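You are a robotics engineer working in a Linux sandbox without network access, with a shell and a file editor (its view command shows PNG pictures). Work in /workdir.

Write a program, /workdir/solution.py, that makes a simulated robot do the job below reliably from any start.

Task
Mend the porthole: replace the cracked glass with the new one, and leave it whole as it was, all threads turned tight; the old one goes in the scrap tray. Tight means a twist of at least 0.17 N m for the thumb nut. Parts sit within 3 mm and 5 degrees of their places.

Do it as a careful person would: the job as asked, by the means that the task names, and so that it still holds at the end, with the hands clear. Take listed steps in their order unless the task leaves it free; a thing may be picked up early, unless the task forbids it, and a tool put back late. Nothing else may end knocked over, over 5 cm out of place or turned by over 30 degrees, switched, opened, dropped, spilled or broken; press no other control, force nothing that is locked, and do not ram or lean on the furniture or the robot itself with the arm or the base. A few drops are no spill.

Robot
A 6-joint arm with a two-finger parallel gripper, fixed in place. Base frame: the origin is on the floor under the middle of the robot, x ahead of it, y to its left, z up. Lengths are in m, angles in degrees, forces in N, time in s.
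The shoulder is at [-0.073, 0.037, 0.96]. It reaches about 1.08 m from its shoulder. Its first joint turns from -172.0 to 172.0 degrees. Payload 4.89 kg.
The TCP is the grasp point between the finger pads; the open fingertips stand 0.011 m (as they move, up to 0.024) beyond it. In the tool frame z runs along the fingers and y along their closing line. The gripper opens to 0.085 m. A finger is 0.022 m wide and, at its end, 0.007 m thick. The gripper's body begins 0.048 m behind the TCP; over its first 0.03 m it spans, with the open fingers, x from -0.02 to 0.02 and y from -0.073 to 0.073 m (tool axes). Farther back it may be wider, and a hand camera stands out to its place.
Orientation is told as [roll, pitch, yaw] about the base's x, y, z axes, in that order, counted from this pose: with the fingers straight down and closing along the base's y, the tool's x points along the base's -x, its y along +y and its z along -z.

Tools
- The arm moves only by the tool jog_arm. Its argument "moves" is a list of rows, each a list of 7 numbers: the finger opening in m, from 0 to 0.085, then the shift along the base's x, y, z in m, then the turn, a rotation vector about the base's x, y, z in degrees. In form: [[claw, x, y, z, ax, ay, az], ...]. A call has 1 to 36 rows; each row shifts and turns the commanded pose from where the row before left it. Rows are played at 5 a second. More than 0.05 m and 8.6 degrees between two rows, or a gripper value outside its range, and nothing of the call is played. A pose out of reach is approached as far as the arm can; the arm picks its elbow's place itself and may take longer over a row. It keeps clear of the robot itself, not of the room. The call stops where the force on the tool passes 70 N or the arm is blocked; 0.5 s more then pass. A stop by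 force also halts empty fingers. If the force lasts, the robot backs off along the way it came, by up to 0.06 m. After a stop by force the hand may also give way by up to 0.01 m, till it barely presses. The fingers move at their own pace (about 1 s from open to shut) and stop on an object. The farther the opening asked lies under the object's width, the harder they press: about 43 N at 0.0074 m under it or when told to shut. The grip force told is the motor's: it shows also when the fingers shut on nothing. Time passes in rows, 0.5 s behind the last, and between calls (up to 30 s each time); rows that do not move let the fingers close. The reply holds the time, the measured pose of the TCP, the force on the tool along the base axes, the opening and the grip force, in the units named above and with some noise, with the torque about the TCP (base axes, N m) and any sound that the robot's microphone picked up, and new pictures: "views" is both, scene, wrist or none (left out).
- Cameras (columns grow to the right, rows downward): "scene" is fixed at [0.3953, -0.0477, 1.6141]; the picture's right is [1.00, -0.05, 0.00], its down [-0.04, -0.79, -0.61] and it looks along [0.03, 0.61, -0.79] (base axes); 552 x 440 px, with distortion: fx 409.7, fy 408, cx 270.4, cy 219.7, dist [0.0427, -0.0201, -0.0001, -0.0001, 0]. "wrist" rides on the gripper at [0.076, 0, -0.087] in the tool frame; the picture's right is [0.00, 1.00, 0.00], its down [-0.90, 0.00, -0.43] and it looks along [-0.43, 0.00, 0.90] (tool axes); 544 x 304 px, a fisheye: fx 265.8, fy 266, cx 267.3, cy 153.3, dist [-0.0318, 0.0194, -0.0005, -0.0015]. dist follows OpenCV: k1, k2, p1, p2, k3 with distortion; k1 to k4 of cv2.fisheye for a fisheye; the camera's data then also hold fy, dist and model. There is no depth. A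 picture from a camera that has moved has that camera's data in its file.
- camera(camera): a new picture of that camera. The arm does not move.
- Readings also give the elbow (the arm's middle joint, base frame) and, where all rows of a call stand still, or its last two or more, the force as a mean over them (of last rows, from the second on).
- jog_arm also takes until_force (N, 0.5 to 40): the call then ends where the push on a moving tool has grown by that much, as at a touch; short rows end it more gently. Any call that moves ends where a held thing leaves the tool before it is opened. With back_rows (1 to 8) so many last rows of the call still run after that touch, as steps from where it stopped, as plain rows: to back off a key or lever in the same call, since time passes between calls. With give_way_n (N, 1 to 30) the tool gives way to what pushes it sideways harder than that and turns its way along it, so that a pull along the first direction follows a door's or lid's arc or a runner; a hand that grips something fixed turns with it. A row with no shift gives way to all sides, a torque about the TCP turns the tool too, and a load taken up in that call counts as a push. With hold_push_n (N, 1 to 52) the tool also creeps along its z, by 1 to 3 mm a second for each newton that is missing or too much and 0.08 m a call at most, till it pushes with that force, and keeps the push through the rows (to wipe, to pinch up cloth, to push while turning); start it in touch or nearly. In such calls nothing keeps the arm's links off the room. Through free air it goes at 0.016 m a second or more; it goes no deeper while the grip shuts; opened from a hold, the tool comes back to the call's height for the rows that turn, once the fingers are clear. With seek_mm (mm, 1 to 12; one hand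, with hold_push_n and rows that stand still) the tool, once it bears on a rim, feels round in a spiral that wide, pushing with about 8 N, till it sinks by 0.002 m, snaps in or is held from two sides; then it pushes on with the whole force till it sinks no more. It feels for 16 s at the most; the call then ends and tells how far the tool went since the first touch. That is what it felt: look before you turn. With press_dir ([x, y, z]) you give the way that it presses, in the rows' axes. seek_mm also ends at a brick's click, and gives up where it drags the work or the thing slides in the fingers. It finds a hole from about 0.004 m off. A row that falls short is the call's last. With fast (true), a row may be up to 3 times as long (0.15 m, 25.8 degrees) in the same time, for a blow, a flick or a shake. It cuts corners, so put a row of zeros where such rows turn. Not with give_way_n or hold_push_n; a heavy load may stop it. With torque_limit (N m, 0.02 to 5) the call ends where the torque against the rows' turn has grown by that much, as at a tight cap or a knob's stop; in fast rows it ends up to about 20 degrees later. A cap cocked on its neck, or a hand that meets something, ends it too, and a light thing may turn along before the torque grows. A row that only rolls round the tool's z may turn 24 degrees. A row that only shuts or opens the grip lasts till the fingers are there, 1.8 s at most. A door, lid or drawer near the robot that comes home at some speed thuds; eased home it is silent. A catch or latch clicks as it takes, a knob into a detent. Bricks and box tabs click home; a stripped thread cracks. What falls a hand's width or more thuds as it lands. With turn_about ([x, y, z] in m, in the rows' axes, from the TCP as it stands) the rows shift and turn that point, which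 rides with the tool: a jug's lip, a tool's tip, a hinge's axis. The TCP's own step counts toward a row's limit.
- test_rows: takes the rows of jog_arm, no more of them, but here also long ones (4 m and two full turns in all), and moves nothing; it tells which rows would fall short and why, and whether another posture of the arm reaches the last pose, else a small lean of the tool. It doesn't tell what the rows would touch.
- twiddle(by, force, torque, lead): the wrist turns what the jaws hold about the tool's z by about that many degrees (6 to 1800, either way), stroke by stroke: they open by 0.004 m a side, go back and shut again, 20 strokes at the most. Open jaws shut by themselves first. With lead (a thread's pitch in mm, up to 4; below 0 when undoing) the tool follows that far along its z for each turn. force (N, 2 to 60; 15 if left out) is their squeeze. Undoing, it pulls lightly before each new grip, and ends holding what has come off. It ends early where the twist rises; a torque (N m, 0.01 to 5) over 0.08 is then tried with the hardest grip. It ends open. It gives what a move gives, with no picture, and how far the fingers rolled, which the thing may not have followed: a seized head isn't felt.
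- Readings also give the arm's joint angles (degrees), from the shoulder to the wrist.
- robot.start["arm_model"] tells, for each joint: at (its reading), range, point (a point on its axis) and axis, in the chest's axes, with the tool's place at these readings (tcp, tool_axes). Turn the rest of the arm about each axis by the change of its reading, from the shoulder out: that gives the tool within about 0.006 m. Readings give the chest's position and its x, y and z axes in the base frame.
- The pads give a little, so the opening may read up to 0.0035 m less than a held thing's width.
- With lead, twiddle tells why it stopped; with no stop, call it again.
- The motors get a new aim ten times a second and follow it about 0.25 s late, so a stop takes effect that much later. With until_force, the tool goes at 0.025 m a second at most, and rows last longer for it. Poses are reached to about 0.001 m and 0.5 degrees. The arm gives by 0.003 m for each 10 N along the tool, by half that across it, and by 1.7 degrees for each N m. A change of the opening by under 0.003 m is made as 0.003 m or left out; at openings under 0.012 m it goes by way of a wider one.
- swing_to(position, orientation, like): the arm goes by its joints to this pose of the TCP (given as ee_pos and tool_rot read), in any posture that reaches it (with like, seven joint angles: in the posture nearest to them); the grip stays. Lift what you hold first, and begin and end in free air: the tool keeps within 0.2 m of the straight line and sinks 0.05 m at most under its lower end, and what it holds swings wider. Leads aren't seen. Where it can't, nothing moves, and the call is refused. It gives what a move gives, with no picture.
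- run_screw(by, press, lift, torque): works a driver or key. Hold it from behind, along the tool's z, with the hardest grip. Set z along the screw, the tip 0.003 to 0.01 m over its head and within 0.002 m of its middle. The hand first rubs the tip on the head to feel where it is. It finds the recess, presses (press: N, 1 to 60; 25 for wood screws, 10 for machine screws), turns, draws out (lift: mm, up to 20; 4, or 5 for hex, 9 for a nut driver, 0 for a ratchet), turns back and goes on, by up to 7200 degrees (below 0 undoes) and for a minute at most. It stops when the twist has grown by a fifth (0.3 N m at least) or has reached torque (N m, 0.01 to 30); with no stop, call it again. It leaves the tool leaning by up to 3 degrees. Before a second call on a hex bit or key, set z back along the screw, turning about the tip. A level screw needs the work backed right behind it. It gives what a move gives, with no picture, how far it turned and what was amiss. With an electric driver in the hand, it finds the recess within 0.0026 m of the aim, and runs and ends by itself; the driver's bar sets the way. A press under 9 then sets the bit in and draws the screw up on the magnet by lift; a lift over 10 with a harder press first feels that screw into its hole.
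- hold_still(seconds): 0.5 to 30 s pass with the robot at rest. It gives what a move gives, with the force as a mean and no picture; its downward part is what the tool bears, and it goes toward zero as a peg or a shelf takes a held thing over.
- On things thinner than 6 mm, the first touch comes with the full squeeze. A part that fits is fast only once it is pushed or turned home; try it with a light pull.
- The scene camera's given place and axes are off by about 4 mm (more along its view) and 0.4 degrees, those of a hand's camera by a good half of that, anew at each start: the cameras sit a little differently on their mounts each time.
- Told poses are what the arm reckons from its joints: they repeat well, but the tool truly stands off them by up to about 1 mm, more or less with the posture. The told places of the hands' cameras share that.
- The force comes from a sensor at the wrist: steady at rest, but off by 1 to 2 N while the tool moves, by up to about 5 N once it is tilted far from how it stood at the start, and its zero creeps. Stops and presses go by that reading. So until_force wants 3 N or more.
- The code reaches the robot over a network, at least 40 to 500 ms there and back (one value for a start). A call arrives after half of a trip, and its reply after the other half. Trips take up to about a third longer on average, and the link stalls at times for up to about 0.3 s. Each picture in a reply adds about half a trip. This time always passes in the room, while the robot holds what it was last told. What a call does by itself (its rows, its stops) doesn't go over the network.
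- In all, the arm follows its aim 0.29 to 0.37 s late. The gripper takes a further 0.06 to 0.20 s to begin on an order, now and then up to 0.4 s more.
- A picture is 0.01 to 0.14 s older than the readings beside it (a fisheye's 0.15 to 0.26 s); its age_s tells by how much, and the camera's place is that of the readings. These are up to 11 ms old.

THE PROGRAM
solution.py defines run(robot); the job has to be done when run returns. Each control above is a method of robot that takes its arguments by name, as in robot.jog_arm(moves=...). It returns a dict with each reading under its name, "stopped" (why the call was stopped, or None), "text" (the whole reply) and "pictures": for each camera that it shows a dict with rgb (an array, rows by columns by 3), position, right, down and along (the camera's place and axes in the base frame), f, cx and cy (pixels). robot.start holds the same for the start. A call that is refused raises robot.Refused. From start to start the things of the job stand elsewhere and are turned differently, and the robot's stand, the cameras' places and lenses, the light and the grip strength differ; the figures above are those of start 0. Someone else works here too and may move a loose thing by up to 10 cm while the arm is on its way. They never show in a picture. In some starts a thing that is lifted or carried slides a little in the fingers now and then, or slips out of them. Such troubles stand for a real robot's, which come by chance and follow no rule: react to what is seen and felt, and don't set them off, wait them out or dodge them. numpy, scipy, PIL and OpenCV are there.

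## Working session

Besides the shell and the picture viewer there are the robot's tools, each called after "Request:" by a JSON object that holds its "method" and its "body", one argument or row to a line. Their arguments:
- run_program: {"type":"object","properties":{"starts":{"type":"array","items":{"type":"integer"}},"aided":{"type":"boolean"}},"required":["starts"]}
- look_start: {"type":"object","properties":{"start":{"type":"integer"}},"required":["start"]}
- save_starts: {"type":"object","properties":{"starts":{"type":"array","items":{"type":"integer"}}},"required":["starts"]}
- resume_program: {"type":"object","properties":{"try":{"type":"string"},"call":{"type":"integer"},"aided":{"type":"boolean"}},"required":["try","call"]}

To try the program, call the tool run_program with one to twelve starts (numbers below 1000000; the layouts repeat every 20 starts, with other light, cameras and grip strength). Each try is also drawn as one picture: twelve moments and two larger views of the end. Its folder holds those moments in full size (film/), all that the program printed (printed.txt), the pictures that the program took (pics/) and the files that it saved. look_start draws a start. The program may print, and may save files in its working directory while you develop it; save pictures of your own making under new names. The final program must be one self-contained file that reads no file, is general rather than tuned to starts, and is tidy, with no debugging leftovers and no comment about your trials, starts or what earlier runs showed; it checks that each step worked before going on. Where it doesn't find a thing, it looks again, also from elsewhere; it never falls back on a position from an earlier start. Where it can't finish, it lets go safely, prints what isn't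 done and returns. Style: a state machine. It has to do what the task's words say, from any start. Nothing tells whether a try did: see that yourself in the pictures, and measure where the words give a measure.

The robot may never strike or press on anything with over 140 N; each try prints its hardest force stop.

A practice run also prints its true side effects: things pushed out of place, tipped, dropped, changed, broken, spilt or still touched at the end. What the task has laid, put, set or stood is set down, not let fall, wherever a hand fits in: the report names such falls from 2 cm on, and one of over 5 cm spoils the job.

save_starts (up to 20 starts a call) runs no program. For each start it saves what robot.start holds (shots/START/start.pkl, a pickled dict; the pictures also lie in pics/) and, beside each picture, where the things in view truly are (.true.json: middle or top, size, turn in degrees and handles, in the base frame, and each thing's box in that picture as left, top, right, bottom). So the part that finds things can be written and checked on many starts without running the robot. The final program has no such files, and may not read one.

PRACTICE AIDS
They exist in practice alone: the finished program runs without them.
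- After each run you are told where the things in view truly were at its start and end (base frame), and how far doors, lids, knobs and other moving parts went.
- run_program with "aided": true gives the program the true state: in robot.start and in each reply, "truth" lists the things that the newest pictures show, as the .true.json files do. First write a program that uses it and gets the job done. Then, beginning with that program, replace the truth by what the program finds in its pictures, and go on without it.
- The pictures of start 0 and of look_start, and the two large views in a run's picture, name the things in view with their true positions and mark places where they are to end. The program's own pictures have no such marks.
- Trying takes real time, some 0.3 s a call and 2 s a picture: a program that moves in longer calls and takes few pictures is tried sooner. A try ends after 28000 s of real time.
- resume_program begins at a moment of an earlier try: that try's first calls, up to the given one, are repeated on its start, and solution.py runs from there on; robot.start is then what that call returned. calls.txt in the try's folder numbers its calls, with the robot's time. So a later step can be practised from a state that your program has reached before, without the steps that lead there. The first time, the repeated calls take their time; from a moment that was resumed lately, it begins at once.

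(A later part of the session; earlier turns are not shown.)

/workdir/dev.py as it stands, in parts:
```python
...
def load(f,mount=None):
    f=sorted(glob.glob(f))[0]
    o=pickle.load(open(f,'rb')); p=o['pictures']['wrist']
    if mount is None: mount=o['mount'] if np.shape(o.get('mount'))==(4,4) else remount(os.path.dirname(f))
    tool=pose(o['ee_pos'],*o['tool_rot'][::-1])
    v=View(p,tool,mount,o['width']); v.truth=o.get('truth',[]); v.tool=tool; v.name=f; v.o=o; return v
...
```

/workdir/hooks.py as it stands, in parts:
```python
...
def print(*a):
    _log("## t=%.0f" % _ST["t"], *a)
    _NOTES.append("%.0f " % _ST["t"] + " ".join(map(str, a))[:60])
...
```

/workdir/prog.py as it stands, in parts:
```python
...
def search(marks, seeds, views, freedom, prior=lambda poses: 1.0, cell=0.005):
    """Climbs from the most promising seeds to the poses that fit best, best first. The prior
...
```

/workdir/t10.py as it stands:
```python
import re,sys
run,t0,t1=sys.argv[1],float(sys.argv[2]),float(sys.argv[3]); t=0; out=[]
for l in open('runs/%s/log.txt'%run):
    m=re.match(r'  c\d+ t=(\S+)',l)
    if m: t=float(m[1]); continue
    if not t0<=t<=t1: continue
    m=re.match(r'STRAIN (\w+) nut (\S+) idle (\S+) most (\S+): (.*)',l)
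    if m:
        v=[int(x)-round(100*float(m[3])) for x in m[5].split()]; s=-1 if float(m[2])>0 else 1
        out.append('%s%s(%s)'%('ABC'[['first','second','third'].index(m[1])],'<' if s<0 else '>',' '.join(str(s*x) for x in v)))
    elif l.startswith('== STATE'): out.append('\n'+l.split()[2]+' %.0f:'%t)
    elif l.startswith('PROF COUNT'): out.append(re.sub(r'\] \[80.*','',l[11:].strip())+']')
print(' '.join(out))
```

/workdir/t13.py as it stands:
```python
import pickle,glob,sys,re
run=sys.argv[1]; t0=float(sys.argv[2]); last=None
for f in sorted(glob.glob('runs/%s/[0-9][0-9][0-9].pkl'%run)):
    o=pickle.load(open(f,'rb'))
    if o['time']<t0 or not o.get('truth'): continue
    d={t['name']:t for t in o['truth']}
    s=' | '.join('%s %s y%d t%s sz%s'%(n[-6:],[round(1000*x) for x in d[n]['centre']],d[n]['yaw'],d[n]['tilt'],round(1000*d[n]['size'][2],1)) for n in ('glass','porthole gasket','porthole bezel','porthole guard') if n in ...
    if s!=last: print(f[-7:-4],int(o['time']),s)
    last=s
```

```bash
cd /workdir && sed -i "s/if o\['time'\]<t0/if o.get('time',0)<t0/" t13.py && python3 t13.py 040_start514 380 | cut -c1-220; for s in $(seq 512 523); do echo -n "$s "; grep -E '^(LOWER|PRESS guard)' runs/040_start$s/log.txt | tac | sed -n '1,/LOWER new glass/p' | tac | sed -E 's/LOWER //; s/ turns.*//; s/ nut//' | tr '\n' ';' | cut -c1-170; echo; done
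```

```text
027 385 glass [678, 424, 758] y-135 t0 sz16.0 | gasket [626, 568, 783] y-90 t0 sz8.0 |  bezel [638, 568, 792] y-90 t0 sz9.0 |  guard [478, 696, 750] y-89 t0 sz20.0
030 426 glass [678, 424, 758] y-135 t0 sz16.0 | gasket [417, 472, 744] y-89 t0 sz8.0 |  bezel [429, 472, 752] y-89 t0 sz9.0 |  guard [478, 696, 750] y-89 t0 sz20.0
039 509 glass [626, 568, 787] y-134 t0 sz16.0 | gasket [417, 472, 744] y-89 t0 sz8.0 |  bezel [429, 472, 752] y-89 t0 sz9.0 |  guard [478, 696, 750] y-89 t0 sz20.0
040 521 glass [626, 568, 776] y-134 t0 sz16.0 | gasket [417, 472, 744] y-89 t0 sz8.0 |  bezel [429, 472, 752] y-89 t0 sz9.0 |  guard [478, 696, 750] y-89 t0 sz20.0
046 566 glass [626, 568, 776] y-134 t0 sz16.0 | gasket [625, 568, 820] y-89 t0 sz8.0 |  bezel [637, 568, 829] y-89 t0 sz9.0 |  guard [478, 696, 750] y-89 t0 sz20.0
047 582 glass [626, 568, 776] y-134 t0 sz16.0 | gasket [626, 568, 784] y-89 t0 sz8.0 |  bezel [638, 568, 792] y-89 t0 sz9.0 |  guard [478, 696, 750] y-89 t0 sz20.0
053 625 glass [626, 568, 776] y-134 t0 sz16.0 | gasket [626, 568, 784] y-89 t0 sz8.0 |  bezel [638, 568, 792] y-89 t0 sz9.0 |  guard [637, 569, 826] y-89 t0 sz20.0
054 638 glass [626, 568, 776] y-134 t0 sz16.0 | gasket [626, 568, 784] y-89 t0 sz8.0 |  bezel [638, 568, 792] y-89 t0 sz9.0 |  guard [637, 568, 807] y-89 t0 sz20.0
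065 850 glass [626, 568, 776] y-134 t0 sz16.0 | gasket [626, 568, 783] y-89 t0 sz8.0 |  bezel [638, 568, 792] y-89 t0 sz9.0 |  guard [637, 568, 807] y-89 t0 sz20.0
069 949 glass [626, 568, 776] y-134 t0 sz16.0 | gasket [626, 568, 783] y-90 t0 sz8.0 |  bezel [638, 568, 792] y-89 t0 sz9.0 |  guard [637, 568, 807] y-89 t0 sz20.0
070 1322 glass [626, 568, 776] y-134 t0 sz16.0 | gasket [625, 568, 783] y-89 t0 sz8.0 |  bezel [638, 568, 792] y-89 t1 sz9.0 |  guard [637, 568, 806] y-89 t1 sz20.0
071 1672 glass [625, 568, 776] y-133 t0 sz16.0 | gasket [625, 569, 783] y-89 t0 sz8.0 |  bezel [638, 568, 792] y-89 t1 sz9.0 |  guard [637, 568, 806] y-89 t1 sz20.0
072 2061 glass [625, 568, 776] y-133 t0 sz16.0 | gasket [625, 569, 783] y-89 t0 sz8.0 |  bezel [637, 569, 792] y-90 t1 sz9.0 |  guard [637, 568, 806] y-89 t1 sz20.0
512 new glass 0.7;bezel 0.1;guard 0.1;first 2.8;first 2.7;first 0.3;second 0.7;third 0.1;PRESS guard 0.36;PRESS guard 0.26;second -0.5;second 0.3;PRESS guard 0.32;

513 new glass 1.0;bezel 0.2;guard 0.3;first 0.6;second 0.1;third 0.9;PRESS guard 0.66;second 0.2;second 1.4;PRESS guard 0.59;

514 new glass 1.0;bezel 0.4;guard 0.8;first 0.3;second 0.8;third 0.4;PRESS guard 0.86;

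515 new glass 0.3;bezel 0.7;guard 0.6;first 2.8;first 2.7;first 0.1;second 0.8;third 0.5;PRESS guard 0.07;third -0.2;third 0.4;PRESS guard -0.04;

516 new glass 0.5;bezel 0.7;guard 0.9;first 2.6;first 2.3;first 0.1;second 0.2;third 0.6;PRESS guard 0.38;third -0.3;third 1.7;third 0.3;PRESS guard 0.44;

517 new glass 0.7;bezel 0.8;guard 0.4;first -0.1;first 1.3;first 0.9;second 0.7;third 0.1;PRESS guard -0.24;

518 new glass 0.6;bezel 0.9;guard 0.8;first -0.3;second 0.5;third 0.9;PRESS guard 0.26;first -0.5;first 0.6;PRESS guard 0.07;

519 new glass 0.2;bezel 0.7;guard 0.9;first 0.5;second 1.0;third 1.2;PRESS guard -0.22;

520 new glass 0.4;bezel 0.8;guard 0.8;first 0.0;second -0.4;third 0.5;PRESS guard -0.25;third 0.1;third 0.7;PRESS guard -0.23;

521 new glass 0.6;bezel 0.3;guard 0.7;first 0.7;second 1.8;third 0.9;PRESS guard -0.11;second -0.5;second 0.8;PRESS guard -0.15;

522 new glass 0.1;bezel 0.6;guard 1.0;first 0.2;second 0.3;third 0.7;PRESS guard -0.66;PRESS guard -0.53;

523 new glass 0.4;bezel 0.5;guard 0.8;first 1.0;second 1.2;third 1.0;PRESS guard 0.26;second -0.1;second 0.9;PRESS guard 0.24;
```

```bash
cd /workdir && cat > t14.py <<'EOF'
import pickle,glob,sys,re
for run in sorted(glob.glob('runs/040_*')):
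    L=open(run+'/log.txt').read()
    t0=float(re.findall(r'STATE fit_guard t=(\d+)',L)[-1]); lv=[int(x) for x in re.findall(r'STATE level_nuts t=(\d+)',L)]
    cl='sep' if 'STATE fit_gasket' in L else 'clung'
    last=None; out=[]; k=0
    for f in sorted(glob.glob(run+'/[0-9][0-9][0-9].pkl')):
        o=pickle.load(open(f,'rb'))
        if o.get('time',0)<t0 or not o.get('truth'): continue
        d={t['name']:t for t in o['truth']}
        if not all(n in d for n in ('porthole gasket','porthole bezel','porthole guard')): continue
        s='/'.join('%d%s'%(round(1000*d[n]['centre'][2])%10,'t' if d[n]['tilt'] else '') for n in ('porthole gasket','porthole bezel','porthole guard'))
        if abs(d['porthole guard']['centre'][2]-.8065)>.002: continue
        new=False
        while k<len(lv) and lv[k]+3<o['time']: out.append('PRESS'); k+=1; new=True
        if s!=last or new: out.append('%d:%s'%(o['time'],s))
        last=s
    print(run[-3:],cl,' '.join(out))
EOF
python3 t14.py; python3 t10.py 040_start516 900 1600 | cut -c1-900;  python3 t10.py 040_start516 2071 2400 | cut -c1-900
```

```text
512 clung 581:3/2/6 PRESS 901:3/2/6 PRESS 1146:3/2/6 PRESS 2022:3/2/6
513 clung 606:3/2/6 PRESS 1172:3/2/6 PRESS 1934:3/2/6
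514 clung 638:4/2/7 850:3/2/7 PRESS 1322:3/2t/6t
515 clung 586:3/2/6 PRESS 1196:3/2/6 PRESS 2069:3/2/6
516 clung 591:4/2/7 794:3/2/7 PRESS 1125:3/2/6 PRESS 2233:3/2/6
517 clung 585:3/2/6 PRESS 1422:3/2/6
518 clung 619:4/2/7 727:3/2/6 PRESS 1209:3/2/6
519 clung 580:4/2/7 773:3/2/6 PRESS 1098:3/2/6
520 clung 591:3/2/6 PRESS 1162:3/2/6 PRESS 2176:3/2/6
521 clung 594:4/2/7 855:3/2/6 PRESS 1212:3/2/6
522 clung 687:3/2/6 PRESS 1041:3/2/6 PRESS 1329:3/2/6
523 clung 603:3/2/6 PRESS 1131:3/2/6 PRESS 2002:3/2/6

tighten_nuts 917: A>(5 3 1 1 2 1 3) B>(-2 1 2 4 1 4 2) C>(3 3 4 4 3 3 2) A>(0 2 3 3 1 2 3) B>(4 0 1 2 2 2 2) C>(1 4 3 0 3 3 0) A>(1 2 3 3 7 2 4) B>(1 3 3 3 4 4 3) C>(0 4 2 0 4 2 7) A>(2 2 0 2 1 5 9) B>(5 5 7 10 8 10 11) C>(15 32) A>(16 27 3 5 5 6 8) B>(14 22 18 22 25 27 38) 
test_nuts 1123: A>(13 7 17 31) A<(15 14) A>(19 33) B>(27) B<(29 32) B>(25 35) C>(31) C<(5 3) C>(8 33) A>(31) A<(15 15) A>(16 29) C>(27) C<(3 3) C>(6 32) 
retighten_nuts 1203: C<(3 3 3 3 4 1) A<(16 12 10 10 5 9) B<(3 15 11 7 6 6) A>(3 7 9 10 10 14 34 36 31) C>(3 4 4 3 3 18 30 31 2) 
tighten_nuts 1280: A>(28 20 13 7 25 35) B>(15 16 24 26 31) C>(6 5 10 9 13 12 28) 
test_nuts 1323: A>(32) A<(7 20) A>(42 31) B>(23 34) B<(14 35) B>(22 35) C>(39) C<(9 15) C>(29 36) C>(42) C<(13 14) C>(21 41) 
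retighten_nuts 1385: C<(13 13 11 8 8 7) A<(17 36 25 26 19 8) B<(26 25 26 21 19 13) A<(1 29 26 18 20 40 13 12 11) C>(3 6 10 10 13 29 31 25 18) A>(14 19 36 15 24 29 37 42 35) 
tighten_nuts 1479: A>(32) B>(14 23 26 29 36) C>(15 10 11 17 37) 
test_nuts 1516: A>(39) A<(18 35) A>(22 36) B>(8 25 33) B<(12 31) B>(25 32) C>(39) C<(11 17) C>(22 40) C>(34) C<(16 17) C>(19 30) 
slacken_nuts 1580: A<(39 26 25 15 0 16)

fit_nuts 2071: 
level_nuts 2071: 
tighten_nuts 2104: A>(3 4 2 4 5 3 3) B>(2 2 2 2 4 4 2) C>(1 1 1 7 3 4 3) A>(2 5 7 7 9 12 20) B>(5 5 8 8 10 19 9) C>(2 4 3 3 3 2 14) A>(19 40) B>(12 12 18 22 24 28 35) C>(15 36) 
test_nuts 2232: A>(33) A<(8 31) A>(30 35) B>(12 36) B<(26 40) B>(19 39) C>(6 13 34) C<(4 4) C>(11 35) C>(33) C<(8 6) C>(8 31) 
retighten_nuts 2296: C<(4 3 5 4 3 8) A<(30 30 30 21 26 34) B<(29 25 22 15 17 12) B<(15 10 7 7 5 5 3 4 1) C>(2 3 5 5 10 19 28 30 20) B>(3 2 3 5 3 8 19 31 11)
```

```bash
cd /workdir && for s in 512 513 515 517 519 520 522 523; do echo "--$s"; python3 t10.py 040_start$s 800 2400 | grep -A0 '^tighten_nuts' | awk 'length>330' | cut -c1-800; done
```

```text
--512
--513
--515
--517
--519
--520
--522
--523
```

```bash
cd /workdir && cat > t15.py <<'EOF'
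import pickle,glob,sys,re,os,numpy as np
rows=[]
for run in sorted(glob.glob('runs/0[1-4]*_start*')):
    if not os.path.exists(run+'/log.txt'): continue
    L=open(run+'/log.txt').read()
    if 'STATE fit_nuts' not in L or 'STATE fit_new_glass' not in L or 'STATE fit_guard' not in L or ' err [' not in L: continue
    i=L.index('STATE fit_nuts'); 
    pics=re.findall(r'pic (\d+)',L[:i])
    try: o=pickle.load(open(run+'/%03d.pkl'%int(pics[-1]),'rb'))
    except Exception as e: continue
    d={t['name']:t for t in o.get('truth') or []}
    if not all(n in d for n in ('glass','porthole frame','porthole gasket','porthole bezel','porthole guard')): continue
    fr=d['porthole frame']; c=lambda n: 1000*(np.array(d[n]['centre'])-np.array(fr['centre']))
    lo=lambda n: (c(n)[:2]-11.75*np.array([np.cos(np.radians(d[n]['yaw']+90)),np.sin(np.radians(d[n]['yaw']+90))]))
    def lower(name):
        j=L.rfind('LOWER '+name,0,i); s=L[:j].rstrip().split('\n')[-1]
        return [float(x) for x in re.search(r'F \[(.*?)\]',s)[1].split(',')],float(L[j:].split('\n')[0].split()[-1]),L[:i].count('LOWER '+name)
    rows.append(dict(run=run[5:],sep='STATE fit_gasket' in L,z=tuple(round(1000*d[n]['centre'][2])%10 for n in ('glass','porthole gasket','porthole bezel','porthole guard')),
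      fy=fr['yaw'],gy=(d['glass']['yaw']-fr['yaw'])%360,glass=c('glass')[:2],gasket=c('porthole gasket')[:2],bezel=lo('porthole bezel'),guard=lo('porthole guard'),
      yaws=[d[n]['yaw']-fr['yaw'] for n in ('porthole gasket','porthole bezel','porthole guard')],lb=lower('bezel'),lg=lower('new glass'),lu=lower('guard'),xy=fr['centre'][:2]))
pickle.dump(rows,open('hung.pk','wb'))
print(len(rows))
import collections
print(collections.Counter((r['sep'],r['z']) for r in rows))
H=[r for r in rows if r['z'][3]==7 and not r['sep']]; U=[r for r in rows if r['z'][3]==6 and not r['sep']]
for k,f in dict(fy=lambda r:r['fy'],xy=lambda r:r['xy'],glass=lambda r:r['glass'],gasket=lambda r:r['gasket'],rel=lambda r:r['gasket']-r['glass'],bezel=lambda r:r['bezel'],guard=lambda r:r['guard'],yaws=lambda r:r['yaws'],Fb=lambda r:r['lb'][0],hb=lambda r:r['lb'][1:],Fg=lambda r:r['lg'][0],hg=lambda r:r['lg'][1:],Fu=lambda r:r['lu'][0],hu=lambda r:r['lu'][1:]).items():
    a=np.array([f(r) for r in H],float); b=np.array([f(r) for r in U],float)
    print(k,np.round(a.mean(0),2),np.round(b.mean(0),2),'z',np.round((a.mean(0)-b.mean(0))/np.sqrt(a.var(0)/len(a)+b.var(0)/len(b)+1e-9),1))
for n in range(1,25):
    a=np.exp(1j*n*np.radians([r['gy'] for r in H])); b=np.exp(1j*n*np.radians([r['gy'] for r in U]))
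    print(n,'%.1f'%(abs(a.mean()-b.mean())/np.sqrt(1/len(a)+1/len(b))),end='; ')
print()
lay=collections.defaultdict(list)
for r in rows: lay[int(r['run'].split('start')[1])%20].append(('s' if r['sep'] else '')+str(r['z'][3]))
for k in sorted(lay): print(k,' '.join(lay[k]))
EOF
python3 t15.py
```

```text
Traceback (most recent call last):
  File "/workdir/t15.py", line 20, in <module>
    yaws=[d[n]['yaw']-fr['yaw'] for n in ('porthole gasket','porthole bezel','porthole guard')],lb=lower('bezel'),lg=lower('new glass'),lu=lower('guard'),xy=fr['centre'][:2]))
                                                                                                                     ~~~~~^^^^^^^^^^^^^
  File "/workdir/t15.py", line 17, in lower
    return [float(x) for x in re.search(r'F \[(.*?)\]',s)[1].split(',')],float(L[j:].split('\n')[0].split()[-1]),L[:i].count('LOWER '+name)
                                                                               ~~~~~~~~~~~~~~~~~~~~~~~~~~~~^^^^
IndexError: list index out of range
```

```bash
cd /workdir && sed -i "s/if 'STATE fit_nuts' not in L or/if 'LOWER new glass' not in L or 'LOWER bezel' not in L or 'STATE fit_nuts' not in L or/" t15.py && python3 - <<'EOF'
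s=open('t15.py').read()
s=s.replace("    i=L.index('STATE fit_nuts'); ","    i=L.index('STATE fit_nuts')\n    if any('LOWER '+n not in L[:i] for n in ('bezel','new glass','guard')): continue")
open('t15.py','w').write(s)
EOF
python3 t15.py
```

```text
76
Counter({(False, (6, 3, 2, 6)): 48, (False, (6, 4, 2, 7)): 19, (True, (6, 3, 2, 6)): 4, (False, (6, 3, 2, 7)): 3, (True, (6, 4, 2, 7)): 2})
fy -87.41 -89.88 z 1.3
xy [0.59 0.46] [0.59 0.47] z [-0.1 -0.4]
glass [0.27 0.41] [0.13 0.48] z [ 1.3 -0.6]
gasket [0.5  0.32] [0.27 0.31] z [1.8 0. ]
rel [ 0.23 -0.09] [ 0.15 -0.17] z [0.6 0.7]
bezel [0.72 0.52] [0.49 0.33] z [2.  1.4]
guard [0.08 0.31] [0.03 0.23] z [0.4 0.5]
yaws [0.   0.   0.14] [-0.02 -0.02 -0.1 ] z [0.2 0.2 2.4]
Fb [ 0.12  0.1  -0.69] [-0.02  0.01 -1.09] z [0.9 0.7 1.7]
hb [0.68 2.27] [0.59 1.96] z [1.2 1.2]
Fg [0.11 0.21 0.54] [0.02 0.04 0.47] z [0.6 1.6 0.6]
hg [0.66 1.05] [0.7  1.35] z [-0.5 -1.3]
Fu [0.12 0.15 0.5 ] [0.1  0.06 0.58] z [ 0.1  0.6 -0.8]
hu [0.85 2.  ] [0.69 2.  ] z [3.2 0. ]
1 1.8; 2 1.2; 3 2.9; 4 0.6; 5 0.8; 6 0.9; 7 0.3; 8 0.9; 9 1.1; 10 1.3; 11 1.0; 12 1.6; 13 0.5; 14 0.4; 15 0.6; 16 0.4; 17 1.5; 18 1.2; 19 0.8; 20 1.4; 21 0.9; 22 0.7; 23 2.2; 24 1.5; 
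0 s6 6 7 6 6 6 6
1 6 6 6 6 7 6 7
2 s6 6 6 s6 6
3 7 6 7 6
4 7 6 6
5 6 6
6 6 6 7 7 s7
7 7 7
8 6 6 6
9 6 7 6
10 7 6 6
11 6 6 6 6
12 6 6 6 6
13 6 7 6 6
14 6 7
15 7 6 6 6
16 7 s6 7
17 6 6 6
18 7 6 7
19 7 7 s7 6 7
```

```bash
cd /workdir && cat > t16.py <<'EOF'
import pickle,glob,sys,re,os,numpy as np
def offs(o,g):
    d={t['name']:t for t in o.get('truth') or []}
    if not all(n in d for n in (g,'porthole frame','porthole gasket','porthole bezel','porthole guard')): return None
    fr=d['porthole frame']; c=lambda n: 1000*(np.array(d[n]['centre'])-np.array(fr['centre']))
    if np.abs(c('porthole guard')[:2]).max()>20 or c('porthole guard')[2]>34: return None
    lo=lambda n: (c(n)[:2]-11.75*np.array([np.cos(np.radians(d[n]['yaw']+90)),np.sin(np.radians(d[n]['yaw']+90))]))
    return np.r_[c(g)[:2],c('porthole gasket')[:2],lo('porthole bezel'),lo('porthole guard'),[d[n]['yaw']-fr['yaw'] for n in ('porthole gasket','porthole bezel','porthole guard')]]
A=[];B=[];C=[]
for run in sorted(glob.glob('runs/0[1-4]*_start*')):
    if not os.path.exists(run+'/log.txt'): continue
    L=open(run+'/log.txt').read()
    if 'STATE fit_nuts' not in L or 'STATE fit_new_glass' not in L or ' err [' not in L: continue
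    def pic(i): return pickle.load(open(run+'/%03d.pkl'%int(re.findall(r'pic (\d+)',L[:i])[-1]),'rb'))
    try:
        a=offs(pic(L.index('STATE find_tray')),'cracked glass'); b=offs(pic(L.index('STATE fit_nuts')),'glass'); c=offs(pic(len(L)),'glass')
    except Exception as e: continue
    if a is not None: A.append(a)
    if b is not None: B.append(b)
    if c is not None and 'STATE tighten' in L: C.append(c)
np.set_printoptions(linewidth=150,suppress=True)
for n,X in (('start',A),('fitted',B),('end',C)): print(n,len(X),np.round(np.mean(X,0),2),'\n   sd',np.round(np.std(X,0),2))
EOF
python3 t16.py; sed -n 107,186p src/d_find.py; sed -n '/def sits_right/,$p' src/d_find.py
```

```text
start 78 [-0.13  0.    0.    0.    0.06 -0.1   0.06 -0.1   0.    0.    0.  ] 
   sd [0.33 0.   0.   0.   0.43 0.44 0.43 0.44 0.   0.   0.  ]
fitted 78 [ 3.12 -7.09  0.29  0.29  0.55  0.37  0.06  0.22  1.99  0.04 -0.03] 
   sd [19.52 32.57  0.51  0.53  0.49  0.5   0.5   0.56 27.21  0.41  0.45]
end 53 [0.13 0.3  0.3  0.13 0.59 0.21 0.11 0.04 4.68 0.4  0.89] 
   sd [ 0.48  0.46  0.57  0.44  0.46  0.49  0.48  0.48 30.92  0.59  0.66]
    def spot(self, thing, views, centre, radius):
        """The best fit of the frame, the tray or the board within a radius of a centre."""
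        seeds = strewn(centre, radius, int(3000 + 150000 * radius ** 2))
        where, score = search(thing.marks, seeds, views, 2 * LEVEL)[0]
        if thing.where is not None:
            where = turned_like(where, thing.where, 4 if thing is self.frame else thing.folds)
        return where, score

    def follow(self, thing, views, least=0.0):
        """Finds the frame, the tray or the board anew in views of its place, and tells whether
        that worked. A shift of less than least is put down to the views."""
        for radius in (0.01, 0.14):
            where, score = self.spot(thing, views, thing.where[:3, 3], radius)
            if score > LIKELY:
                if apart(where, thing.where) >= least:
                    self.place(thing, where)
                return True
        return False

    def check(self, thing):
        """Looks where the frame or the tray stands now."""
        self.arm.opening = WIDE
        for _ in range(3):
            before = thing.where
            height = HOVER if thing is self.frame else 0.17
            yaw = yaw_of(before) if thing is self.frame else self.arm.heading(before[:3, 3])
            view = self.view_from(before[:3, 3] + height * UP, yaw)
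            if not self.follow(thing, [view]):
                self.survey()
            elif apart(before, thing.where) < 0.01:
                return
        raise Mishap("the %s is not to be found" % thing.name)

    def discover(self):
        """Finds the frame roughly: in the scene picture, else by looking round with the hand."""
        centre = np.array([0.5, 0.2, TABLE])
        scene = View(self.arm.robot.camera(camera="scene")["pictures"]["scene"])
        where, score = self.spot(self.frame, [scene], centre, 0.7)
        for angle in (35, 70, 0, -35, -70):
            if score > LIKELY:
                break
            place = polar(0.7, angle, TABLE + 0.3)
            where, score = self.spot(self.frame, [self.view_from(place, angle, 18)], place, 0.35)
        if score <= LIKELY:
            raise Mishap("the porthole is not to be found")
        self.place(self.frame, where)

    def calibrate(self):
        """Views the whole porthole from four sides. That tells which way it faces, and how the
        wrist camera really sits on the hand."""
        place = self.frame.where[:3, 3]
        far = self.views_of(place, 0.2, (0,))
        where, score = search(Frame.marks, strewn(place, 0.03, 5000), far, LEVEL + UPRIGHT)[0]
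        if score < LIKELY:
            raise Mishap("the porthole is not where it seemed to be")
        self.arm.mount = raised(self.arm.mount, TABLE - where[2, 3])
        self.place(self.frame, raised(where, TABLE - where[2, 3]))
        views = far + self.views_of(self.frame.where[:3, 3], HOVER, ALL_ROUND)
        spreads = np.r_[[0.003] * 3, [0.006] * 3, 0.003, 0.003, 0.03]

        def fitted(marks, start):
            def place(x):
                for view in views:
                    view.camera = view.hand @ nudged(self.arm.mount, x[:6])
                return nudged(start, np.r_[x[6:8], 0, 0, 0, x[8]])
            x = adjust(marks, place, views, spreads, (7, 6, 5, 4, 3, 2, 2, 1.5, 1.5))
            return place(x), nudged(self.arm.mount, x[:6])

        where = fitted(Frame.marks, self.frame.where)[0]
        holes = Frame.assembled[Frame.assembled[:, 12] == HOLE]
        where = max((where @ pose(yaw=90 * i) for i in range(4)),
                    key=lambda option: agreement(holes, option, views))
        where, mount = fitted(Frame.assembled, where)
        if min(agreement(marks, where, views) for marks in (Frame.marks, holes)) < LIKELY:
            raise Mishap("the views of the porthole do not agree")
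        self.arm.mount = mount
        self.place(self.frame, where)
        self.remember(views[1:])

    def remember(self, views):
    def sits_right(self, part):
        """Checks by sight whether a part sits in its seat on the frame, and notes it if so."""
        views = self.views_of(self.frame.where[:3, 3], HOVER, ALL_ROUND)
        if not self.follow(self.frame, views):
            raise Mishap("the frame is not where it was")
        seat = self.frame.where @ part.seat
        where, score = refine(part.marks, seat, views, FREE)
        off = np.linalg.inv(seat) @ where
        if (score < min(LIKELY, part.sure - 0.15) or np.linalg.norm(off[:3, 3]) > 0.003
                or tilt_of(off) > part.askew):
            return False
        part.fitted, part.where = True, seat
        self.remember(views)
        return True
```

```bash
cd /workdir && ls -lt --time-style=+%d_%H:%M x_*.py | awk '{print $6,$7,$5}' | tr '\n' ';'; echo; for r in $(ls -d runs/0[1-3]*_start* | sed 's/_start.*//' | sort -u); do n=$(ls -d ${r}_* | wc -l); f=$(ls -d ${r}_* | head -1); echo -n "$(basename $r):$n:$(date -r $f +%d_%H:%M):$(grep -c PROF $f/log.txt 2>/dev/null) "; done; ls runs/037_start480 | grep -v pk | head -20
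```

```text
29_05:45 x_again.py 231;29_04:31 x_tmp.py 250;29_02:27 x_exp12.py 1128;29_01:58 x_r1.py 621;29_01:13 x_r.py 1853;28_23:35 x_exp11.py 6178;28_23:35 x_head.py 2745;28_22:54 x_exp10.py 5296;28_22:00 x_exp9.py 5733;28_20:03 x_run.py 3134;28_20:03 x_d1.py 74;28_20:03 x_t.py 1983;28_16:51 x_b.py 103;28_14:42 x_exp8.py 5389;28_13:17 x_exp7.py 4051;28_12:11 x_exp6.py 6002;28_11:27 x_exp5.py 4665;28_10:47 x_exp4.py 5138;28_09:52 x_exp3.py 4075;28_08:34 x_a.py 4508;28_08:34 x_nutloop.py 3021;28_08:33 x_drop.py 1077;28_07:54 x_exp2.py 3373;28_07:54 x_lib.py 898;28_07:24 x_exp.py 1297;28_06:03 x_find.py 26;
010:1:28_05:25: 011:1:28_05:27: 012:2:28_05:53:0 013:1:28_06:03:0 014:1:28_06:04:0 015:8:28_07:13:0 016:1:28_07:51:21 017:5:28_08:11:21 018:12:28_09:43:0 019:6:28_10:44:10 020:10:28_11:19:14 021:8:28_11:46:17 022:10:28_12:52:38 023:12:28_13:49:7 024:12:28_15:44:73 025:1:28_16:38:0 026:1:28_16:54:0 027:12:28_18:15:11 028:12:28_19:36:0 029:12:28_21:38:12 030:12:28_22:22:5 031:12:28_23:23:11 032:12:29_00:25:20 033:1:29_01:12:0 034:1:29_01:28:16 035:1:29_01:57:22 036:1:29_02:23:30 037:3:29_02:42:8 038:12:29_04:14:0 039:1:29_05:33:0 calls.txt
film
film.png
log.txt
pics
printed.txt
solution.py
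```

```bash
cd /workdir && cat x_exp12.py x_r1.py x_r.py | cut -c1-230; for r in 037_start480 037_start481 037_start489; do echo $r; grep -h PROF runs/$r/log.txt | cut -c1-250; done
```

```text
def _peak(job, nut, deeper, step, squeeze):
    sp, arm = job.spanner, job.arm
    nut.grip = (0, 0, 0.031 - deeper); nut.squeeze = squeeze; out = []; best = 0
    for limit in (0.35, 0.42, 0.5, 0.6, 0.7, 0.85):
        if not out: sp.go_to(nut, -150)
        else: sp.swing_back(-150)
        arm.opening = squeeze; arm.play(arm.still(4))
        hit = arm.play(arm.roll_rows(-72, step), torque_limit=limit); out.append(int(hit)); grip = arm.reading["grip_force"]
        if not hit: break
        best = limit
    sp.let_go(); _log("PROF peak deeper %.0f step %d squeeze %.0f: %.2f grip %.0f" % (1000 * deeper, step, 1000 * squeeze, best, grip))
def _ft(self):
    A = self.bench.nuts[0]
    for deeper, step, squeeze in ((0, 6, 0.016), (0, 24, 0.016), (0.0035, 6, 0.016), (0.0035, 24, 0.016), (0.0035, 24, 0.0), (-0.002, 24, 0.016)):
        _peak(self, A, deeper, min(step, 23.8), squeeze)
    for deeper in (0, 0.0035):
        A.grip = (0, 0, 0.031 - deeper); A.squeeze = 0.016; _CNT[A] = 2160
        _prof(self, A, -66, 3, limit=9); self.spanner.let_go()
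_ft.__name__ = "find_tray"; Job.find_tray = _ft
TIME_LIMIT = 400
def _probe(job, nut, span, step=6):
    hit = _prof(job, nut, -span, step, limit=0.3)
    if hit: _prof(job, nut, 45, 5, go=False, limit=9); _prof(job, nut, -70, 5, go=False, limit=0.3)
    job.spanner.let_go()
def _fn(self):
    A, B, C = _begin(self)
    for n in (B, C): _to(self, n, -330, 24)
    _to(self, A, 137, 24); _to(self, A, -160, 24); _count(self, "tilted")
    for n in (B, C): _to(self, n, -190, 24); _probe(self, n, 240)
    _count(self, "BC")
    _probe(self, A, 312, 8); _count(self, "A")
    for n in (B, C): _probe(self, n, 60, 5)
    _count(self, "end")
_fn.__name__ = "fit_nuts"; Job.fit_nuts = _fn
def _c(nut): return _CNT[nut] - 2160
def _to(job, nut, target, step=8):
    d = target - _c(nut); n = max(1, round(abs(d) / step))
    _prof(job, nut, -d, abs(d) / n, limit=0.33); job.spanner.let_go()
def _finger(job, nut, extra, a0, angle):
    arm, b, sp = job.arm, job.bench, job.spanner
    way = bearing((b.frame.where @ nut.seat)[:3, 3] - b.frame.where[:3, 3])
    place = sp.hand_at(nut)[:3, 3]
    yaw = min((way + 90 + a0, way - 90 + a0), key=lambda y: abs(wrap(y - arm.heading(place))))
    hand = pose(place, yaw); arm.opening = 0.029
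    arm.move(*b.travel(raised(hand, 0.024))); arm.feel(hand, 6, 0.003)
    arm.feel(raised(hand, -0.014), 4, 0.001); z = 1000 * (arm.hand - hand)[2, 3]
    arm.play(arm.rows([raised(arm.aim, -extra)], 0.002) + arm.still(2)); f0 = arm.reading["ft_force"]
    arm.set_fingers(nut.squeeze); f1 = arm.reading["ft_force"]
    _log("PROF finger", "%.1f" % z, f0, f1, arm.width)
    _prof(job, nut, -angle, 5, limit=0.45, go=False); sp.let_go()
def _pull(job, nut, up, angle):
    arm, sp = job.arm, job.spanner
    sp.go_to(nut, -100); sp.stroke(nut, -2)
    arm.play(arm.rows([raised(arm.aim, up)], 0.001) + arm.still(2)); _log("PROF pull", arm.reading["ft_force"])
    _prof(job, nut, -angle, 5, limit=0.33, go=False); sp.let_go()
def _begin(self):
    for n in self.bench.nuts: n.fitted = True; self.spanner.turns_out[n] = SHORT; _CNT[n] = 2160 - 130
    self.arm.aim = self.arm.hand; self.arm.opening = WIDE; self.bench.check(self.bench.frame); _count(self, "begin")
    return self.bench.nuts
import glob as _g
_ST["resume"] = sorted(_g.glob("/workdir/runs/032_start489/state*.pk"), key=lambda s: int(s.split("state")[-1][:-3]))[-1]
TIME_LIMIT = 1300
def _restore(job, d, f=_restore):
    f(job, d); job.bench.guard.fitted = True; job.bench.place(job.bench.frame, job.bench.frame.where); return job.fit_nuts
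037_start480
PROF peak deeper 0 step 6 squeeze 16: 0.35 grip 31
PROF peak deeper 0 step 23 squeeze 16: 0.35 grip 31
PROF peak deeper 4 step 6 squeeze 16: 0.42 grip 32
PROF peak deeper 4 step 23 squeeze 16: 0.35 grip 38
PROF peak deeper 4 step 23 squeeze 0: 0.42 grip 38
PROF peak deeper -2 step 23 squeeze 16: 0.35 grip 38
PROF first nut from 0 to 66: 13 30 44 39 32 28 24 19 12 6 17 30 41 37 34 28 21 18 12 6 15 27 Fz 0.2
PROF first nut from 0 to 66: 16 30 42 38 33 30 24 19 13 7 17 30 44 38 35 30 25 21 14 8 17 30 Fz 0.0
037_start481
PROF peak deeper 0 step 6 squeeze 16: 0.50 grip 43
PROF peak deeper 0 step 23 squeeze 16: 0.50 grip 42
PROF peak deeper 4 step 6 squeeze 16: 0.42 grip 43
PROF peak deeper 4 step 23 squeeze 16: 0.42 grip 42
PROF peak deeper 4 step 23 squeeze 0: 0.50 grip 43
PROF peak deeper -2 step 23 squeeze 16: 0.35 grip 43
PROF first nut from 0 to 66: 21 15 6 20 34 47 44 39 34 28 19 13 7 19 32 48 41 35 32 27 22 12 Fz 0.8
PROF first nut from 0 to 66: 19 11 -4 20 37 47 43 37 32 26 19 13 7 19 34 48 43 36 32 23 18 12 Fz 0.7
037_start489
PROF peak deeper 0 step 6 squeeze 16: 0.42 grip 28
PROF peak deeper 0 step 23 squeeze 16: 0.42 grip 28
PROF peak deeper 4 step 6 squeeze 16: 0.35 grip 34
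PROF peak deeper 4 step 23 squeeze 16: 0.35 grip 34
PROF peak deeper 4 step 23 squeeze 0: 0.42 grip 34
PROF peak deeper -2 step 23 squeeze 16: 0.35 grip 34
PROF first nut from 0 to 65: 28 38 39 35 30 24 21 17 12 15 28 42 42 36 30 26 21 18 14 15 27 39 Fz 0.2
PROF first nut from 0 to 65: 26 39 40 33 29 26 20 18 11 17 27 39 41 34 27 24 20 17 11 12 26 37 Fz -0.2
```

```bash
cd /workdir && sed -n 1,200p x_exp11.py | grep -n "MODE\|mode\|_layout" | cut -c1-220 | head -20; for r in $(ls -d runs/032_start*); do echo "$r $(grep -h -m1 'PROF MODE' $r/log.txt)"; done | head -12
```

```text
45:_MODE = {0: "knob", 2: "knob", 6: "knob", 9: "knob", 1: "finger", 7: "finger", 10: "finger", 12: "finger", 11: "tilt", 13: "tilt", 15: "tilt", 19: "finger"}
46:def _m(): return _MODE.get(_ST.setdefault("lay", _layout()), "knob")
79:    nuts, m = self.bench.nuts, _m(); _log("PROF MODE", m)
runs/032_start480 PROF MODE knob
runs/032_start481 PROF MODE finger
runs/032_start482 PROF MODE knob
runs/032_start486 PROF MODE knob
runs/032_start487 PROF MODE finger
runs/032_start489 PROF MODE knob
runs/032_start490 PROF MODE finger
runs/032_start491 PROF MODE tilt
runs/032_start492 PROF MODE finger
runs/032_start493 PROF MODE tilt
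runs/032_start495 PROF MODE tilt
runs/032_start499 PROF MODE finger
```

```bash
cd /workdir && for n in 029 030 031; do for r in $(ls -d runs/${n}_start*); do echo -n "${r#runs/}:$(grep -h -m1 'PROF MODE' $r/log.txt | cut -c11-30) "; done; echo; done; grep -n "^_MODE" x_exp*.py | cut -c1-260
```

```text
029_start421: 029_start423: 029_start424: 029_start428: 029_start430: 029_start432: 029_start434: 029_start435: 029_start436: 029_start437: 029_start438: 029_start439: 
030_start440:notray 030_start441:new_guard 030_start442:old_guard 030_start446:noglass 030_start447:noglass 030_start449:latch 030_start450:new_guard 030_start451:old_newtray 030_start452:notray 030_start453:latch 030_start455:latch 030_start459:only_guard 
031_start460:old 031_start461:old_newpark 031_start462:old_newtray 031_start466:old_viatray 031_start467:closed_newpark 031_start469:closed_newpark 031_start470:old_viatray 031_start471:old 031_start472:old_newpark 031_start473:old_newtray 031_start475:new_yaw 031_start479:new_yaw 
x_exp10.py:45:_MODE = {0: "old", 1: "old_newpark", 2: "old_newtray", 6: "old_viatray", 9: "closed_newpark", 11: "old", 12: "old_newpark", 13: "old_newtray", 10: "old_viatray", 7: "closed_newpark", 15: "new_yaw", 19: "new_yaw"}
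x_exp11.py:45:_MODE = {0: "knob", 2: "knob", 6: "knob", 9: "knob", 1: "finger", 7: "finger", 10: "finger", 12: "finger", 11: "tilt", 13: "tilt", 15: "tilt", 19: "finger"}
x_exp4.py:59:_MODE = {0: "old", 1: "new", 2: "press", 3: "yaw", 6: "oldturned", 12: "new", 9: "press", 10: "yaw", 11: "old", 13: "new"}
x_exp5.py:46:_MODE = {0: "noglass", 1: "noguard", 2: "alone", 6: "even", 9: "parked", 11: "glassonly", 12: "twiddle", 13: "alone", 10: "twiddle"}
x_exp7.py:40:_MODE = {0: ("new", 0, (1, 2, 0), 0), 1: ("new", 0, (2, 0, 1), 0), 2: ("new", 0, (0, 1, 2), 1), 6: ("new", 120, (0, 1, 2), 0), 9: ("old", 120, (0, 1, 2), 0), 11: ("old", 0, (0, 1, 2), 0),
x_exp8.py:71:_MODE = {0: "new", 1: "new", 2: "old", 6: "new", 9: "old", 11: "new", 12: "new", 13: "old", 10: "new", 7: "old", 15: "new", 19: "new"}
x_exp9.py:45:_MODE = {0: "notray", 1: "new_guard", 2: "old_guard", 6: "noglass", 9: "latch", 11: "old_newtray", 12: "notray", 13: "latch", 10: "new_guard", 7: "noglass", 15: "latch", 19: "only_guard"}
```

```bash
cd /workdir && for r in 030_start442 030_start441 030_start446 030_start440 030_start459 031_start460 031_start462; do echo "== $r"; grep -h PROF runs/$r/log.txt | sed -E 's/PROF //; s/ nut from//; s/ Fz.*//' | cut -c1-190 | head -9; done
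```

```text
== 030_start442
MODE old_guard
low guard 42.4
catches first nut -0.2 True
COUNT down [-130] [808] [('gasket', 744, 0), (' bezel', 752, 0), (' guard', 792, 0)] t=540
first -130 to -3: 2 2 1 2 3 2 2 2 2 2 2 1 3 11 18 24
first -3 to -42: -8 -26 -23 -19 -13 -7 -3 -4
first -42 to 27: 2 6 11 14 20 23 23 45 34 26 17 1 21 45
COUNT seat [0] [807] [('gasket', 744, 0), (' bezel', 752, 0), (' guard', 792, 0)] t=592
== 030_start441
MODE new_guard
low guard 42.2
catches first nut 0.4 True
COUNT down [-129] [808] [('gasket', 744, 0), (' bezel', 752, 0), (' guard', 792, 0)] t=674
first -129 to 6: 3 2 2 3 2 4 1 4 2 2 0 2 2 7 13 21 24
first 6 to -33: -12 -17 -24 -20 -16 -11 -6 -2
first -33 to 36: 4 12 16 20 23 25 43 36 28 19 5 23 45 35
COUNT seat [8] [807] [('gasket', 744, 0), (' bezel', 752, 0), (' guard', 792, 0)] t=730
== 030_start446
MODE noglass
low bezel 40.9
low guard 50.4
catches first nut -0.3 True
COUNT down [-130] [808] [('gasket', 777, 0), (' bezel', 785, 0), (' guard', 800, 0)] t=665
first -130 to -2: 1 3 5 4 2 4 6 2 5 3 2 4 5 14 22 26
first -2 to -42: -8 -17 -26 -20 -17 -13 -6 -4
first -42 to 28: 8 11 18 18 23 23 42 36 26 17 11 20 42 34
COUNT seat [-2] [807] [('gasket', 777, 0), (' bezel', 785, 0), (' guard', 800, 0)] t=725
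== 030_start440
MODE notray
catches first nut 0.1 True
COUNT down [-130] [808] [('gasket', 784, 0), (' bezel', 792, 0), (' guard', 807, 0)] t=740
first -130 to 190: -1 1 1 4 1 0 0 5 1 0 2 2 4 5 2 2 1 1 1 3 3 1 2 1 1 2 3 2 4 -1 3 3 2 2 1 3 4 2 4 3
COUNT seat [191] [807] [('gasket', 784, 1), (' bezel', 792, 1), (' guard', 807, 1)] t=805
== 030_start459
MODE only_guard
low guard 32.1
catches first nut -0.1 True
COUNT down [-129] [808] [('gasket', 744, 0), (' bezel', 752, 0), (' guard', 782, 0)] t=650
first -129 to 6: 3 4 3 2 5 2 2 2 2 2 2 2 7 16 15 16 25
first 6 to -34: -22 -16 -10 -6 -1 -2 -4 -4
first -34 to 36: 3 2 4 5 12 16 21 25 23 44 35 22 14 3
COUNT seat [0] [807] [('gasket', 744, 0), (' bezel', 752, 0), (' guard', 782, 0)] t=708
== 031_start460
MODE old
catches first nut 1.5 False
COUNT down [-129] [809] [('gasket', 783, 0), (' bezel', 792, 0), (' guard', 806, 0)] t=675
first -129 to 191: 3 3 3 3 2 4 2 1 3 3 1 1 2 4 3 2 3 3 -1 3 3 1 1 0 4 2 3 2 3 1 3 2 2 2 2 3 3 2 3 3
COUNT seat [191] [808] [('gasket', 783, 0), (' bezel', 792, 0), (' guard', 806, 0)] t=724
catches second nut 0.7 True
COUNT down [-360, -130] [809, 808] [('gasket', 783, 0), (' bezel', 792, 0), (' guard', 806, 0)] t=838
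second -130 to -2: 0 -1 1 0 2 2 2 1 3 0 2 2 2 9 18 25
second -2 to -41: -12 -16 -24 -22 -14 -11 -4 -2
== 031_start462
MODE old_newtray
catches first nut -0.3 True
COUNT down [-129] [808] [('gasket', 784, 0), (' bezel', 792, 0), (' guard', 807, 0)] t=829
first -129 to 190: 5 5 3 5 4 5 4 3 4 4 4 4 5 2 4 4 4 2 3 4 4 4 4 4 3 5 5 5 6 3 3 5 3 5 3 4 7 4 4 4
COUNT seat [190] [807] [('gasket', 784, 2), (' bezel', 792, 2), (' guard', 807, 2)] t=887
catches second nut 0.3 True
COUNT down [-359, -130] [808, 808] [('gasket', 783, 0), (' bezel', 792, 0), (' guard', 806, 0)] t=1006
second -130 to -2: 3 2 2 2 4 1 2 1 2 2 3 3 2 9 16 23
second -2 to -41: -8 -14 -21 -16 -12 -6 -4 -2
```

```bash
cd /workdir && cat > t17.py <<'EOF'
import re,glob,sys
for n in sys.argv[1:]:
  for run in sorted(glob.glob('runs/%s_start*'%n)):
    L=[l[5:].strip() for l in open(run+'/log.txt') if l.startswith('PROF')]
    out=[]
    for i,l in enumerate(L):
        if l.startswith('MODE'): out.append(l[5:])
        if l.startswith('COUNT down'):
            z=''.join(x[-1] for x in re.findall(r"', (\d+), \d+\)",l)); nz=re.findall(r'\[([\d, ]+)\] \[\(',l)
            for m in L[i+1:i+3]:
                k=re.match(r'(\w+) nut from (\S+) to (\S+): (.*?) Fz',m)
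                if k: out.append('%s[%s|%s]%s→%s(%s)'%(k[1][:2],z,nz[0].split(', ')[-1][-1] if nz else '',k[2],k[3],k[4].split()[-1])); break
    print(run[5:8],run[-3:],' '.join(out))
EOF
python3 t17.py 030 031 032; sed -n 46,110p x_exp11.py | cut -c1-210
```

```text
030 440 notray fi[427|8]-130→190(3)
030 441 new_guard fi[422|8]-129→6(24)
030 442 old_guard fi[422|8]-130→-3(24)
030 446 noglass fi[750|8]-130→-2(26)
030 447 noglass fi[750|8]-130→5(23)
030 449 latch
030 450 new_guard fi[422|9]-130→190(3)
030 451 old_newtray fi[427|8]-130→190(0)
030 452 notray fi[326|8]-129→190(2)
030 453 latch
030 455 latch
030 459 only_guard fi[422|8]-129→6(25)
031 460 old fi[326|9]-129→191(3) se[326|8]-130→-2(25)
031 461 old_newpark fi[326|8]-130→6(25) se[326|8]-129→-10(22)
031 462 old_newtray fi[427|8]-129→190(4) se[326|8]-130→-2(23)
031 466 old_viatray fi[427|8]-130→190(2) se[326|8]-130→-2(26)
031 467 closed_newpark fi[326|8]-130→-2(24) se[326|9]-130→190(1)
031 469 closed_newpark fi[326|8]-130→6(26) se[326|8]-130→-2(24)
031 470 old_viatray
031 471 old fi[326|8]-129→-2(23) se[326|8]-129→-2(25)
031 472 old_newpark fi[427|8]-129→78(38) se[326|8]-130→-3(27)
031 473 old_newtray fi[326|8]-129→38(31) se[326|8]-130→-2(23)
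031 475 new_yaw fi[326|8]-130→190(7) se[427|8]-129→191(5)
031 479 new_yaw fi[326|8]-130→190(3) se[427|8]-129→190(11)
032 480 knob knob fi[326|8]-130→-10(1)
032 481 finger finger fi[326|9]-131→-55(2)
032 482 knob fi[326|8]-129→-10(1)
032 486 knob knob fi[326|8]-129→-10(2)
032 487 finger finger fi[326|8]-129→-55(1)
032 489 knob fi[326|8]-130→-10(2)
032 490 finger fi[326|8]-130→-55(0)
032 491 tilt tilt tilt tilt tilt tilt tilt tilt tilt fi[326|8]-130→-10(1) se[326|8]-130→-10(3)
032 492 finger finger finger fi[326|8]-130→-55(2)
032 493 tilt fi[427|8]-130→-10(3) se[326|8]-130→-10(2)
032 495 tilt fi[326|8]-129→-10(3) se[326|9]-130→-10(4)
032 499 finger fi[326|8]-129→-55(8)
def _m(): return _MODE.get(_ST.setdefault("lay", _layout()), "knob")
def _c(nut): return _CNT[nut] - 2160
def _to(job, nut, target, step=8):
    d = target - _c(nut); n = max(1, round(abs(d) / step))
    _prof(job, nut, -d, abs(d) / n, limit=0.33); job.spanner.let_go()
def _knob(job, force):
    arm, b = job.arm, job.bench
    goal = pose(apply(b.frame.where, (0, 0, 0.076 + finger_reach(0))), yaw_of(arm.aim))
    arm.move(*b.travel(raised(goal, 0.03))); arm.set_fingers(0.0); arm.move(raised(goal, 0.005))
    arm.feel(raised(goal, -0.03), force, 0.001); arm.play(arm.still(8)); _log("PROF knob", arm.reading["ft_force"], "%.1f" % (1000 * (arm.hand - goal)[2, 3]))
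    arm.move(raised(goal, 0.03), step=0.005)
def _tilt(job, nut):
    arm, b = job.arm, job.bench
    out = (b.frame.where @ nut.seat)[:3, 3] - b.frame.where[:3, 3]; way = bearing(out)
    hand = pose(apply(b.guard.where, b.guard.grip), way + 90)
    arm.opening = b.guard.opening; arm.move(*b.travel(raised(hand, 0.03))); arm.feel(hand, 6, 0.003); arm.set_fingers(b.guard.squeeze)
    pivot = pose(b.guard.where[:3, 3] + polar(0.026, way), way); start = arm.aim
    for a, dz in ((2, -0.0005), (4, -0.001), (0, 0)):
        goal = raised(pivot @ pose(pitch=a) @ np.linalg.inv(pivot) @ start, dz)
        arm.look(goal); _log("PROF tilt", a, arm.reading["ft_force"], arm.reading["wrist_torque"], [(t["name"][-6:], round(1000 * t["centre"][2]), t["tilt"]) for t in _ST["truth"] if t["name"] in ("porthole gua
    arm.set_fingers(b.guard.opening); arm.move(raised(arm.aim, 0.03))
def _finger(job, nut, force):
    arm, b, sp = job.arm, job.bench, job.spanner
    way = bearing((b.frame.where @ nut.seat)[:3, 3] - b.frame.where[:3, 3])
    place = sp.hand_at(nut)[:3, 3]
    yaw = min((way + 90 + 25, way - 90 + 25), key=lambda y: abs(wrap(y - arm.heading(place))))
    hand = pose(place, yaw); arm.opening = 0.029
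    arm.move(*b.travel(raised(hand, 0.024))); arm.feel(hand, 6, 0.003)
    hit = arm.feel(raised(hand, -0.014), force, 0.001); f0 = arm.reading["ft_force"]; z = 1000 * (arm.hand - hand)[2, 3]
    arm.set_fingers(nut.squeeze); f1 = arm.reading["ft_force"]
    _log("PROF finger", hit, "%.1f" % z, f0, f1, arm.width)
    _prof(job, nut, -50, 5, limit=0.4, go=False); sp.let_go()
def _fn(self):
    nuts, m = self.bench.nuts, _m(); _log("PROF MODE", m)
    if m == "tilt":
        for nut in nuts[:2]:
            if nut in _ST.setdefault("done", []): continue
            if not nut.fitted: _thread(self, nut)
            _ST["done"].append(nut)
            _to(self, nut, -10); _tilt(self, nut); _to(self, nut, 40, 5); _to(self, nut, -50, 5); _count(self, "back"); _to(self, nut, 40, 5); _to(self, nut, -200, 24)
        return None
    for nut in nuts:
        if not nut.fitted: _thread(self, nut)
    if m == "knob":
        for nut in nuts: _to(self, nut, -10)
        _count(self, "near"); _knob(self, 38)
        for nut in nuts: _to(self, nut, 25, 5); _to(self, nut, -45, 5)
        _count(self, "end")
    else:
        for nut, force in zip(nuts, (4, 7, 12)):
            _to(self, nut, -55); _finger(self, nut, force); _to(self, nut, _c(nut) + 25, 5); _to(self, nut, -60, 5); _count(self, "after")
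_fn.__name__ = "fit_nuts"; Job.fit_nuts = _fn
TIME_LIMIT = 1200
```

```bash
cd /workdir && sed -n 59,100p x_exp4.py | cut -c1-200; for r in runs/020_start*; do echo "$r: $(grep -h PROF $r/log.txt | sed -E 's/PROF //; s/ nut from//; s/ Fz.*//' | grep -v '^low' | cut -c1-110 | head -5 | tr '\n' '|')"; done | grep -i "press" | cut -c1-600
```

```text
_MODE = {0: "old", 1: "new", 2: "press", 3: "yaw", 6: "oldturned", 12: "new", 9: "press", 10: "yaw", 11: "old", 13: "new"}
def _after(name, fn, once=True):
    f = getattr(Job, name)
    def g(self):
        r = f(self)
        if r is None or r.__name__ != name: r = fn(self) or r
        return r
    g.__name__ = name; setattr(Job, name, g)
def _P(): return 35 if _MODE[_layout()] == "press" else 0
KNOB, GLASS, RING = (0, 0, 0.076), (0, 0, 0.044), (0, 0, 0.056)
_after("find_tray", lambda j: _touch(j, KNOB, "knob tight"))
_after("remove_nuts", lambda j: _touch(j, KNOB, "knob loose"))
def _ring(j, tag, press=0): _touch(j, (-0.024, 0, 0.056), tag, press)
_after("remove_guard", lambda j: _ring(j, "bezel before"))
def _old(j):
    _touch(j, GLASS, "glass before"); b = j.bench
    if _MODE[_layout()].startswith("old"):
        while not j.put_aside(b.old_glass): pass
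        b.new_glass, b.old_glass = b.old_glass, b.new_glass
        return j.fit_new_glass
_after("remove_bezel", _old)
def _fng(self):
    b, h = self.bench, self.handler; glass = b.new_glass; mode = _MODE[_layout()]
    b.look_at(glass)
    t = min([t for t in _ST["truth"] if "glass" in t["name"]], key=lambda t: np.linalg.norm(np.array(t["centre"]) - glass.where[:3, 3]))
    h.take(glass); yaw = yaw_of(b.frame.where)
    if mode in ("yaw", "old", "oldturned"):
        yaw += wrap(yaw_of(self.arm.aim) + (yaw - 90) - t["yaw"] - yaw, 180) + (20 if mode == "oldturned" else 0)
    h.insert(glass.seat, 0.0022, yaw); h.release(); b.confirm_seat(glass)
    _log("PROF glass", mode, [(t["name"], t["centre"], t["yaw"]) for t in _ST["truth"] if "glass" in t["name"] or "frame" in t["name"]])
    _touch(self, GLASS, "glass after", _P())
    return self.fit_bezel
_fng.__name__ = "fit_new_glass"; Job.fit_new_glass = _fng
_after("fit_bezel", lambda j: _ring(j, "bezel after"))
def _guard(j):
    _touch(j, KNOB, "knob after", _P())
    for nut in j.bench.nuts: _thread(j, nut); _seat(j, nut)
    _touch(j, KNOB, "knob end"); _ST["stop"] = "fit_nuts"
_after("fit_guard", _guard)
TIME_LIMIT = 1500
runs/020_start282: touch knob tight 0.2@0.0 0.1@0.0|touch knob loose -0.2@-0.1 -0.2@-0.2|touch bezel before -0.0@0.2 -0.0@0.4|touch glass before -0.6@0.8 -0.6@0.3|glass press [('porthole frame', [0.573, 0.47, 0.774], -78.0), ('glass', [0.573, 0.471, 0.776], -71.0), ('crack|
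runs/020_start289: touch knob tight 0.3@-0.5 0.3@-0.8|touch knob loose 0.2@0.2 0.2@0.2|touch bezel before 0.5@0.2 0.4@0.7|touch glass before -0.3@-0.1 -0.3@1.6|glass press [('porthole frame', [0.623, 0.471, 0.774], -100.0), ('glass', [0.623, 0.471, 0.776], 91.0), ('crac|
```

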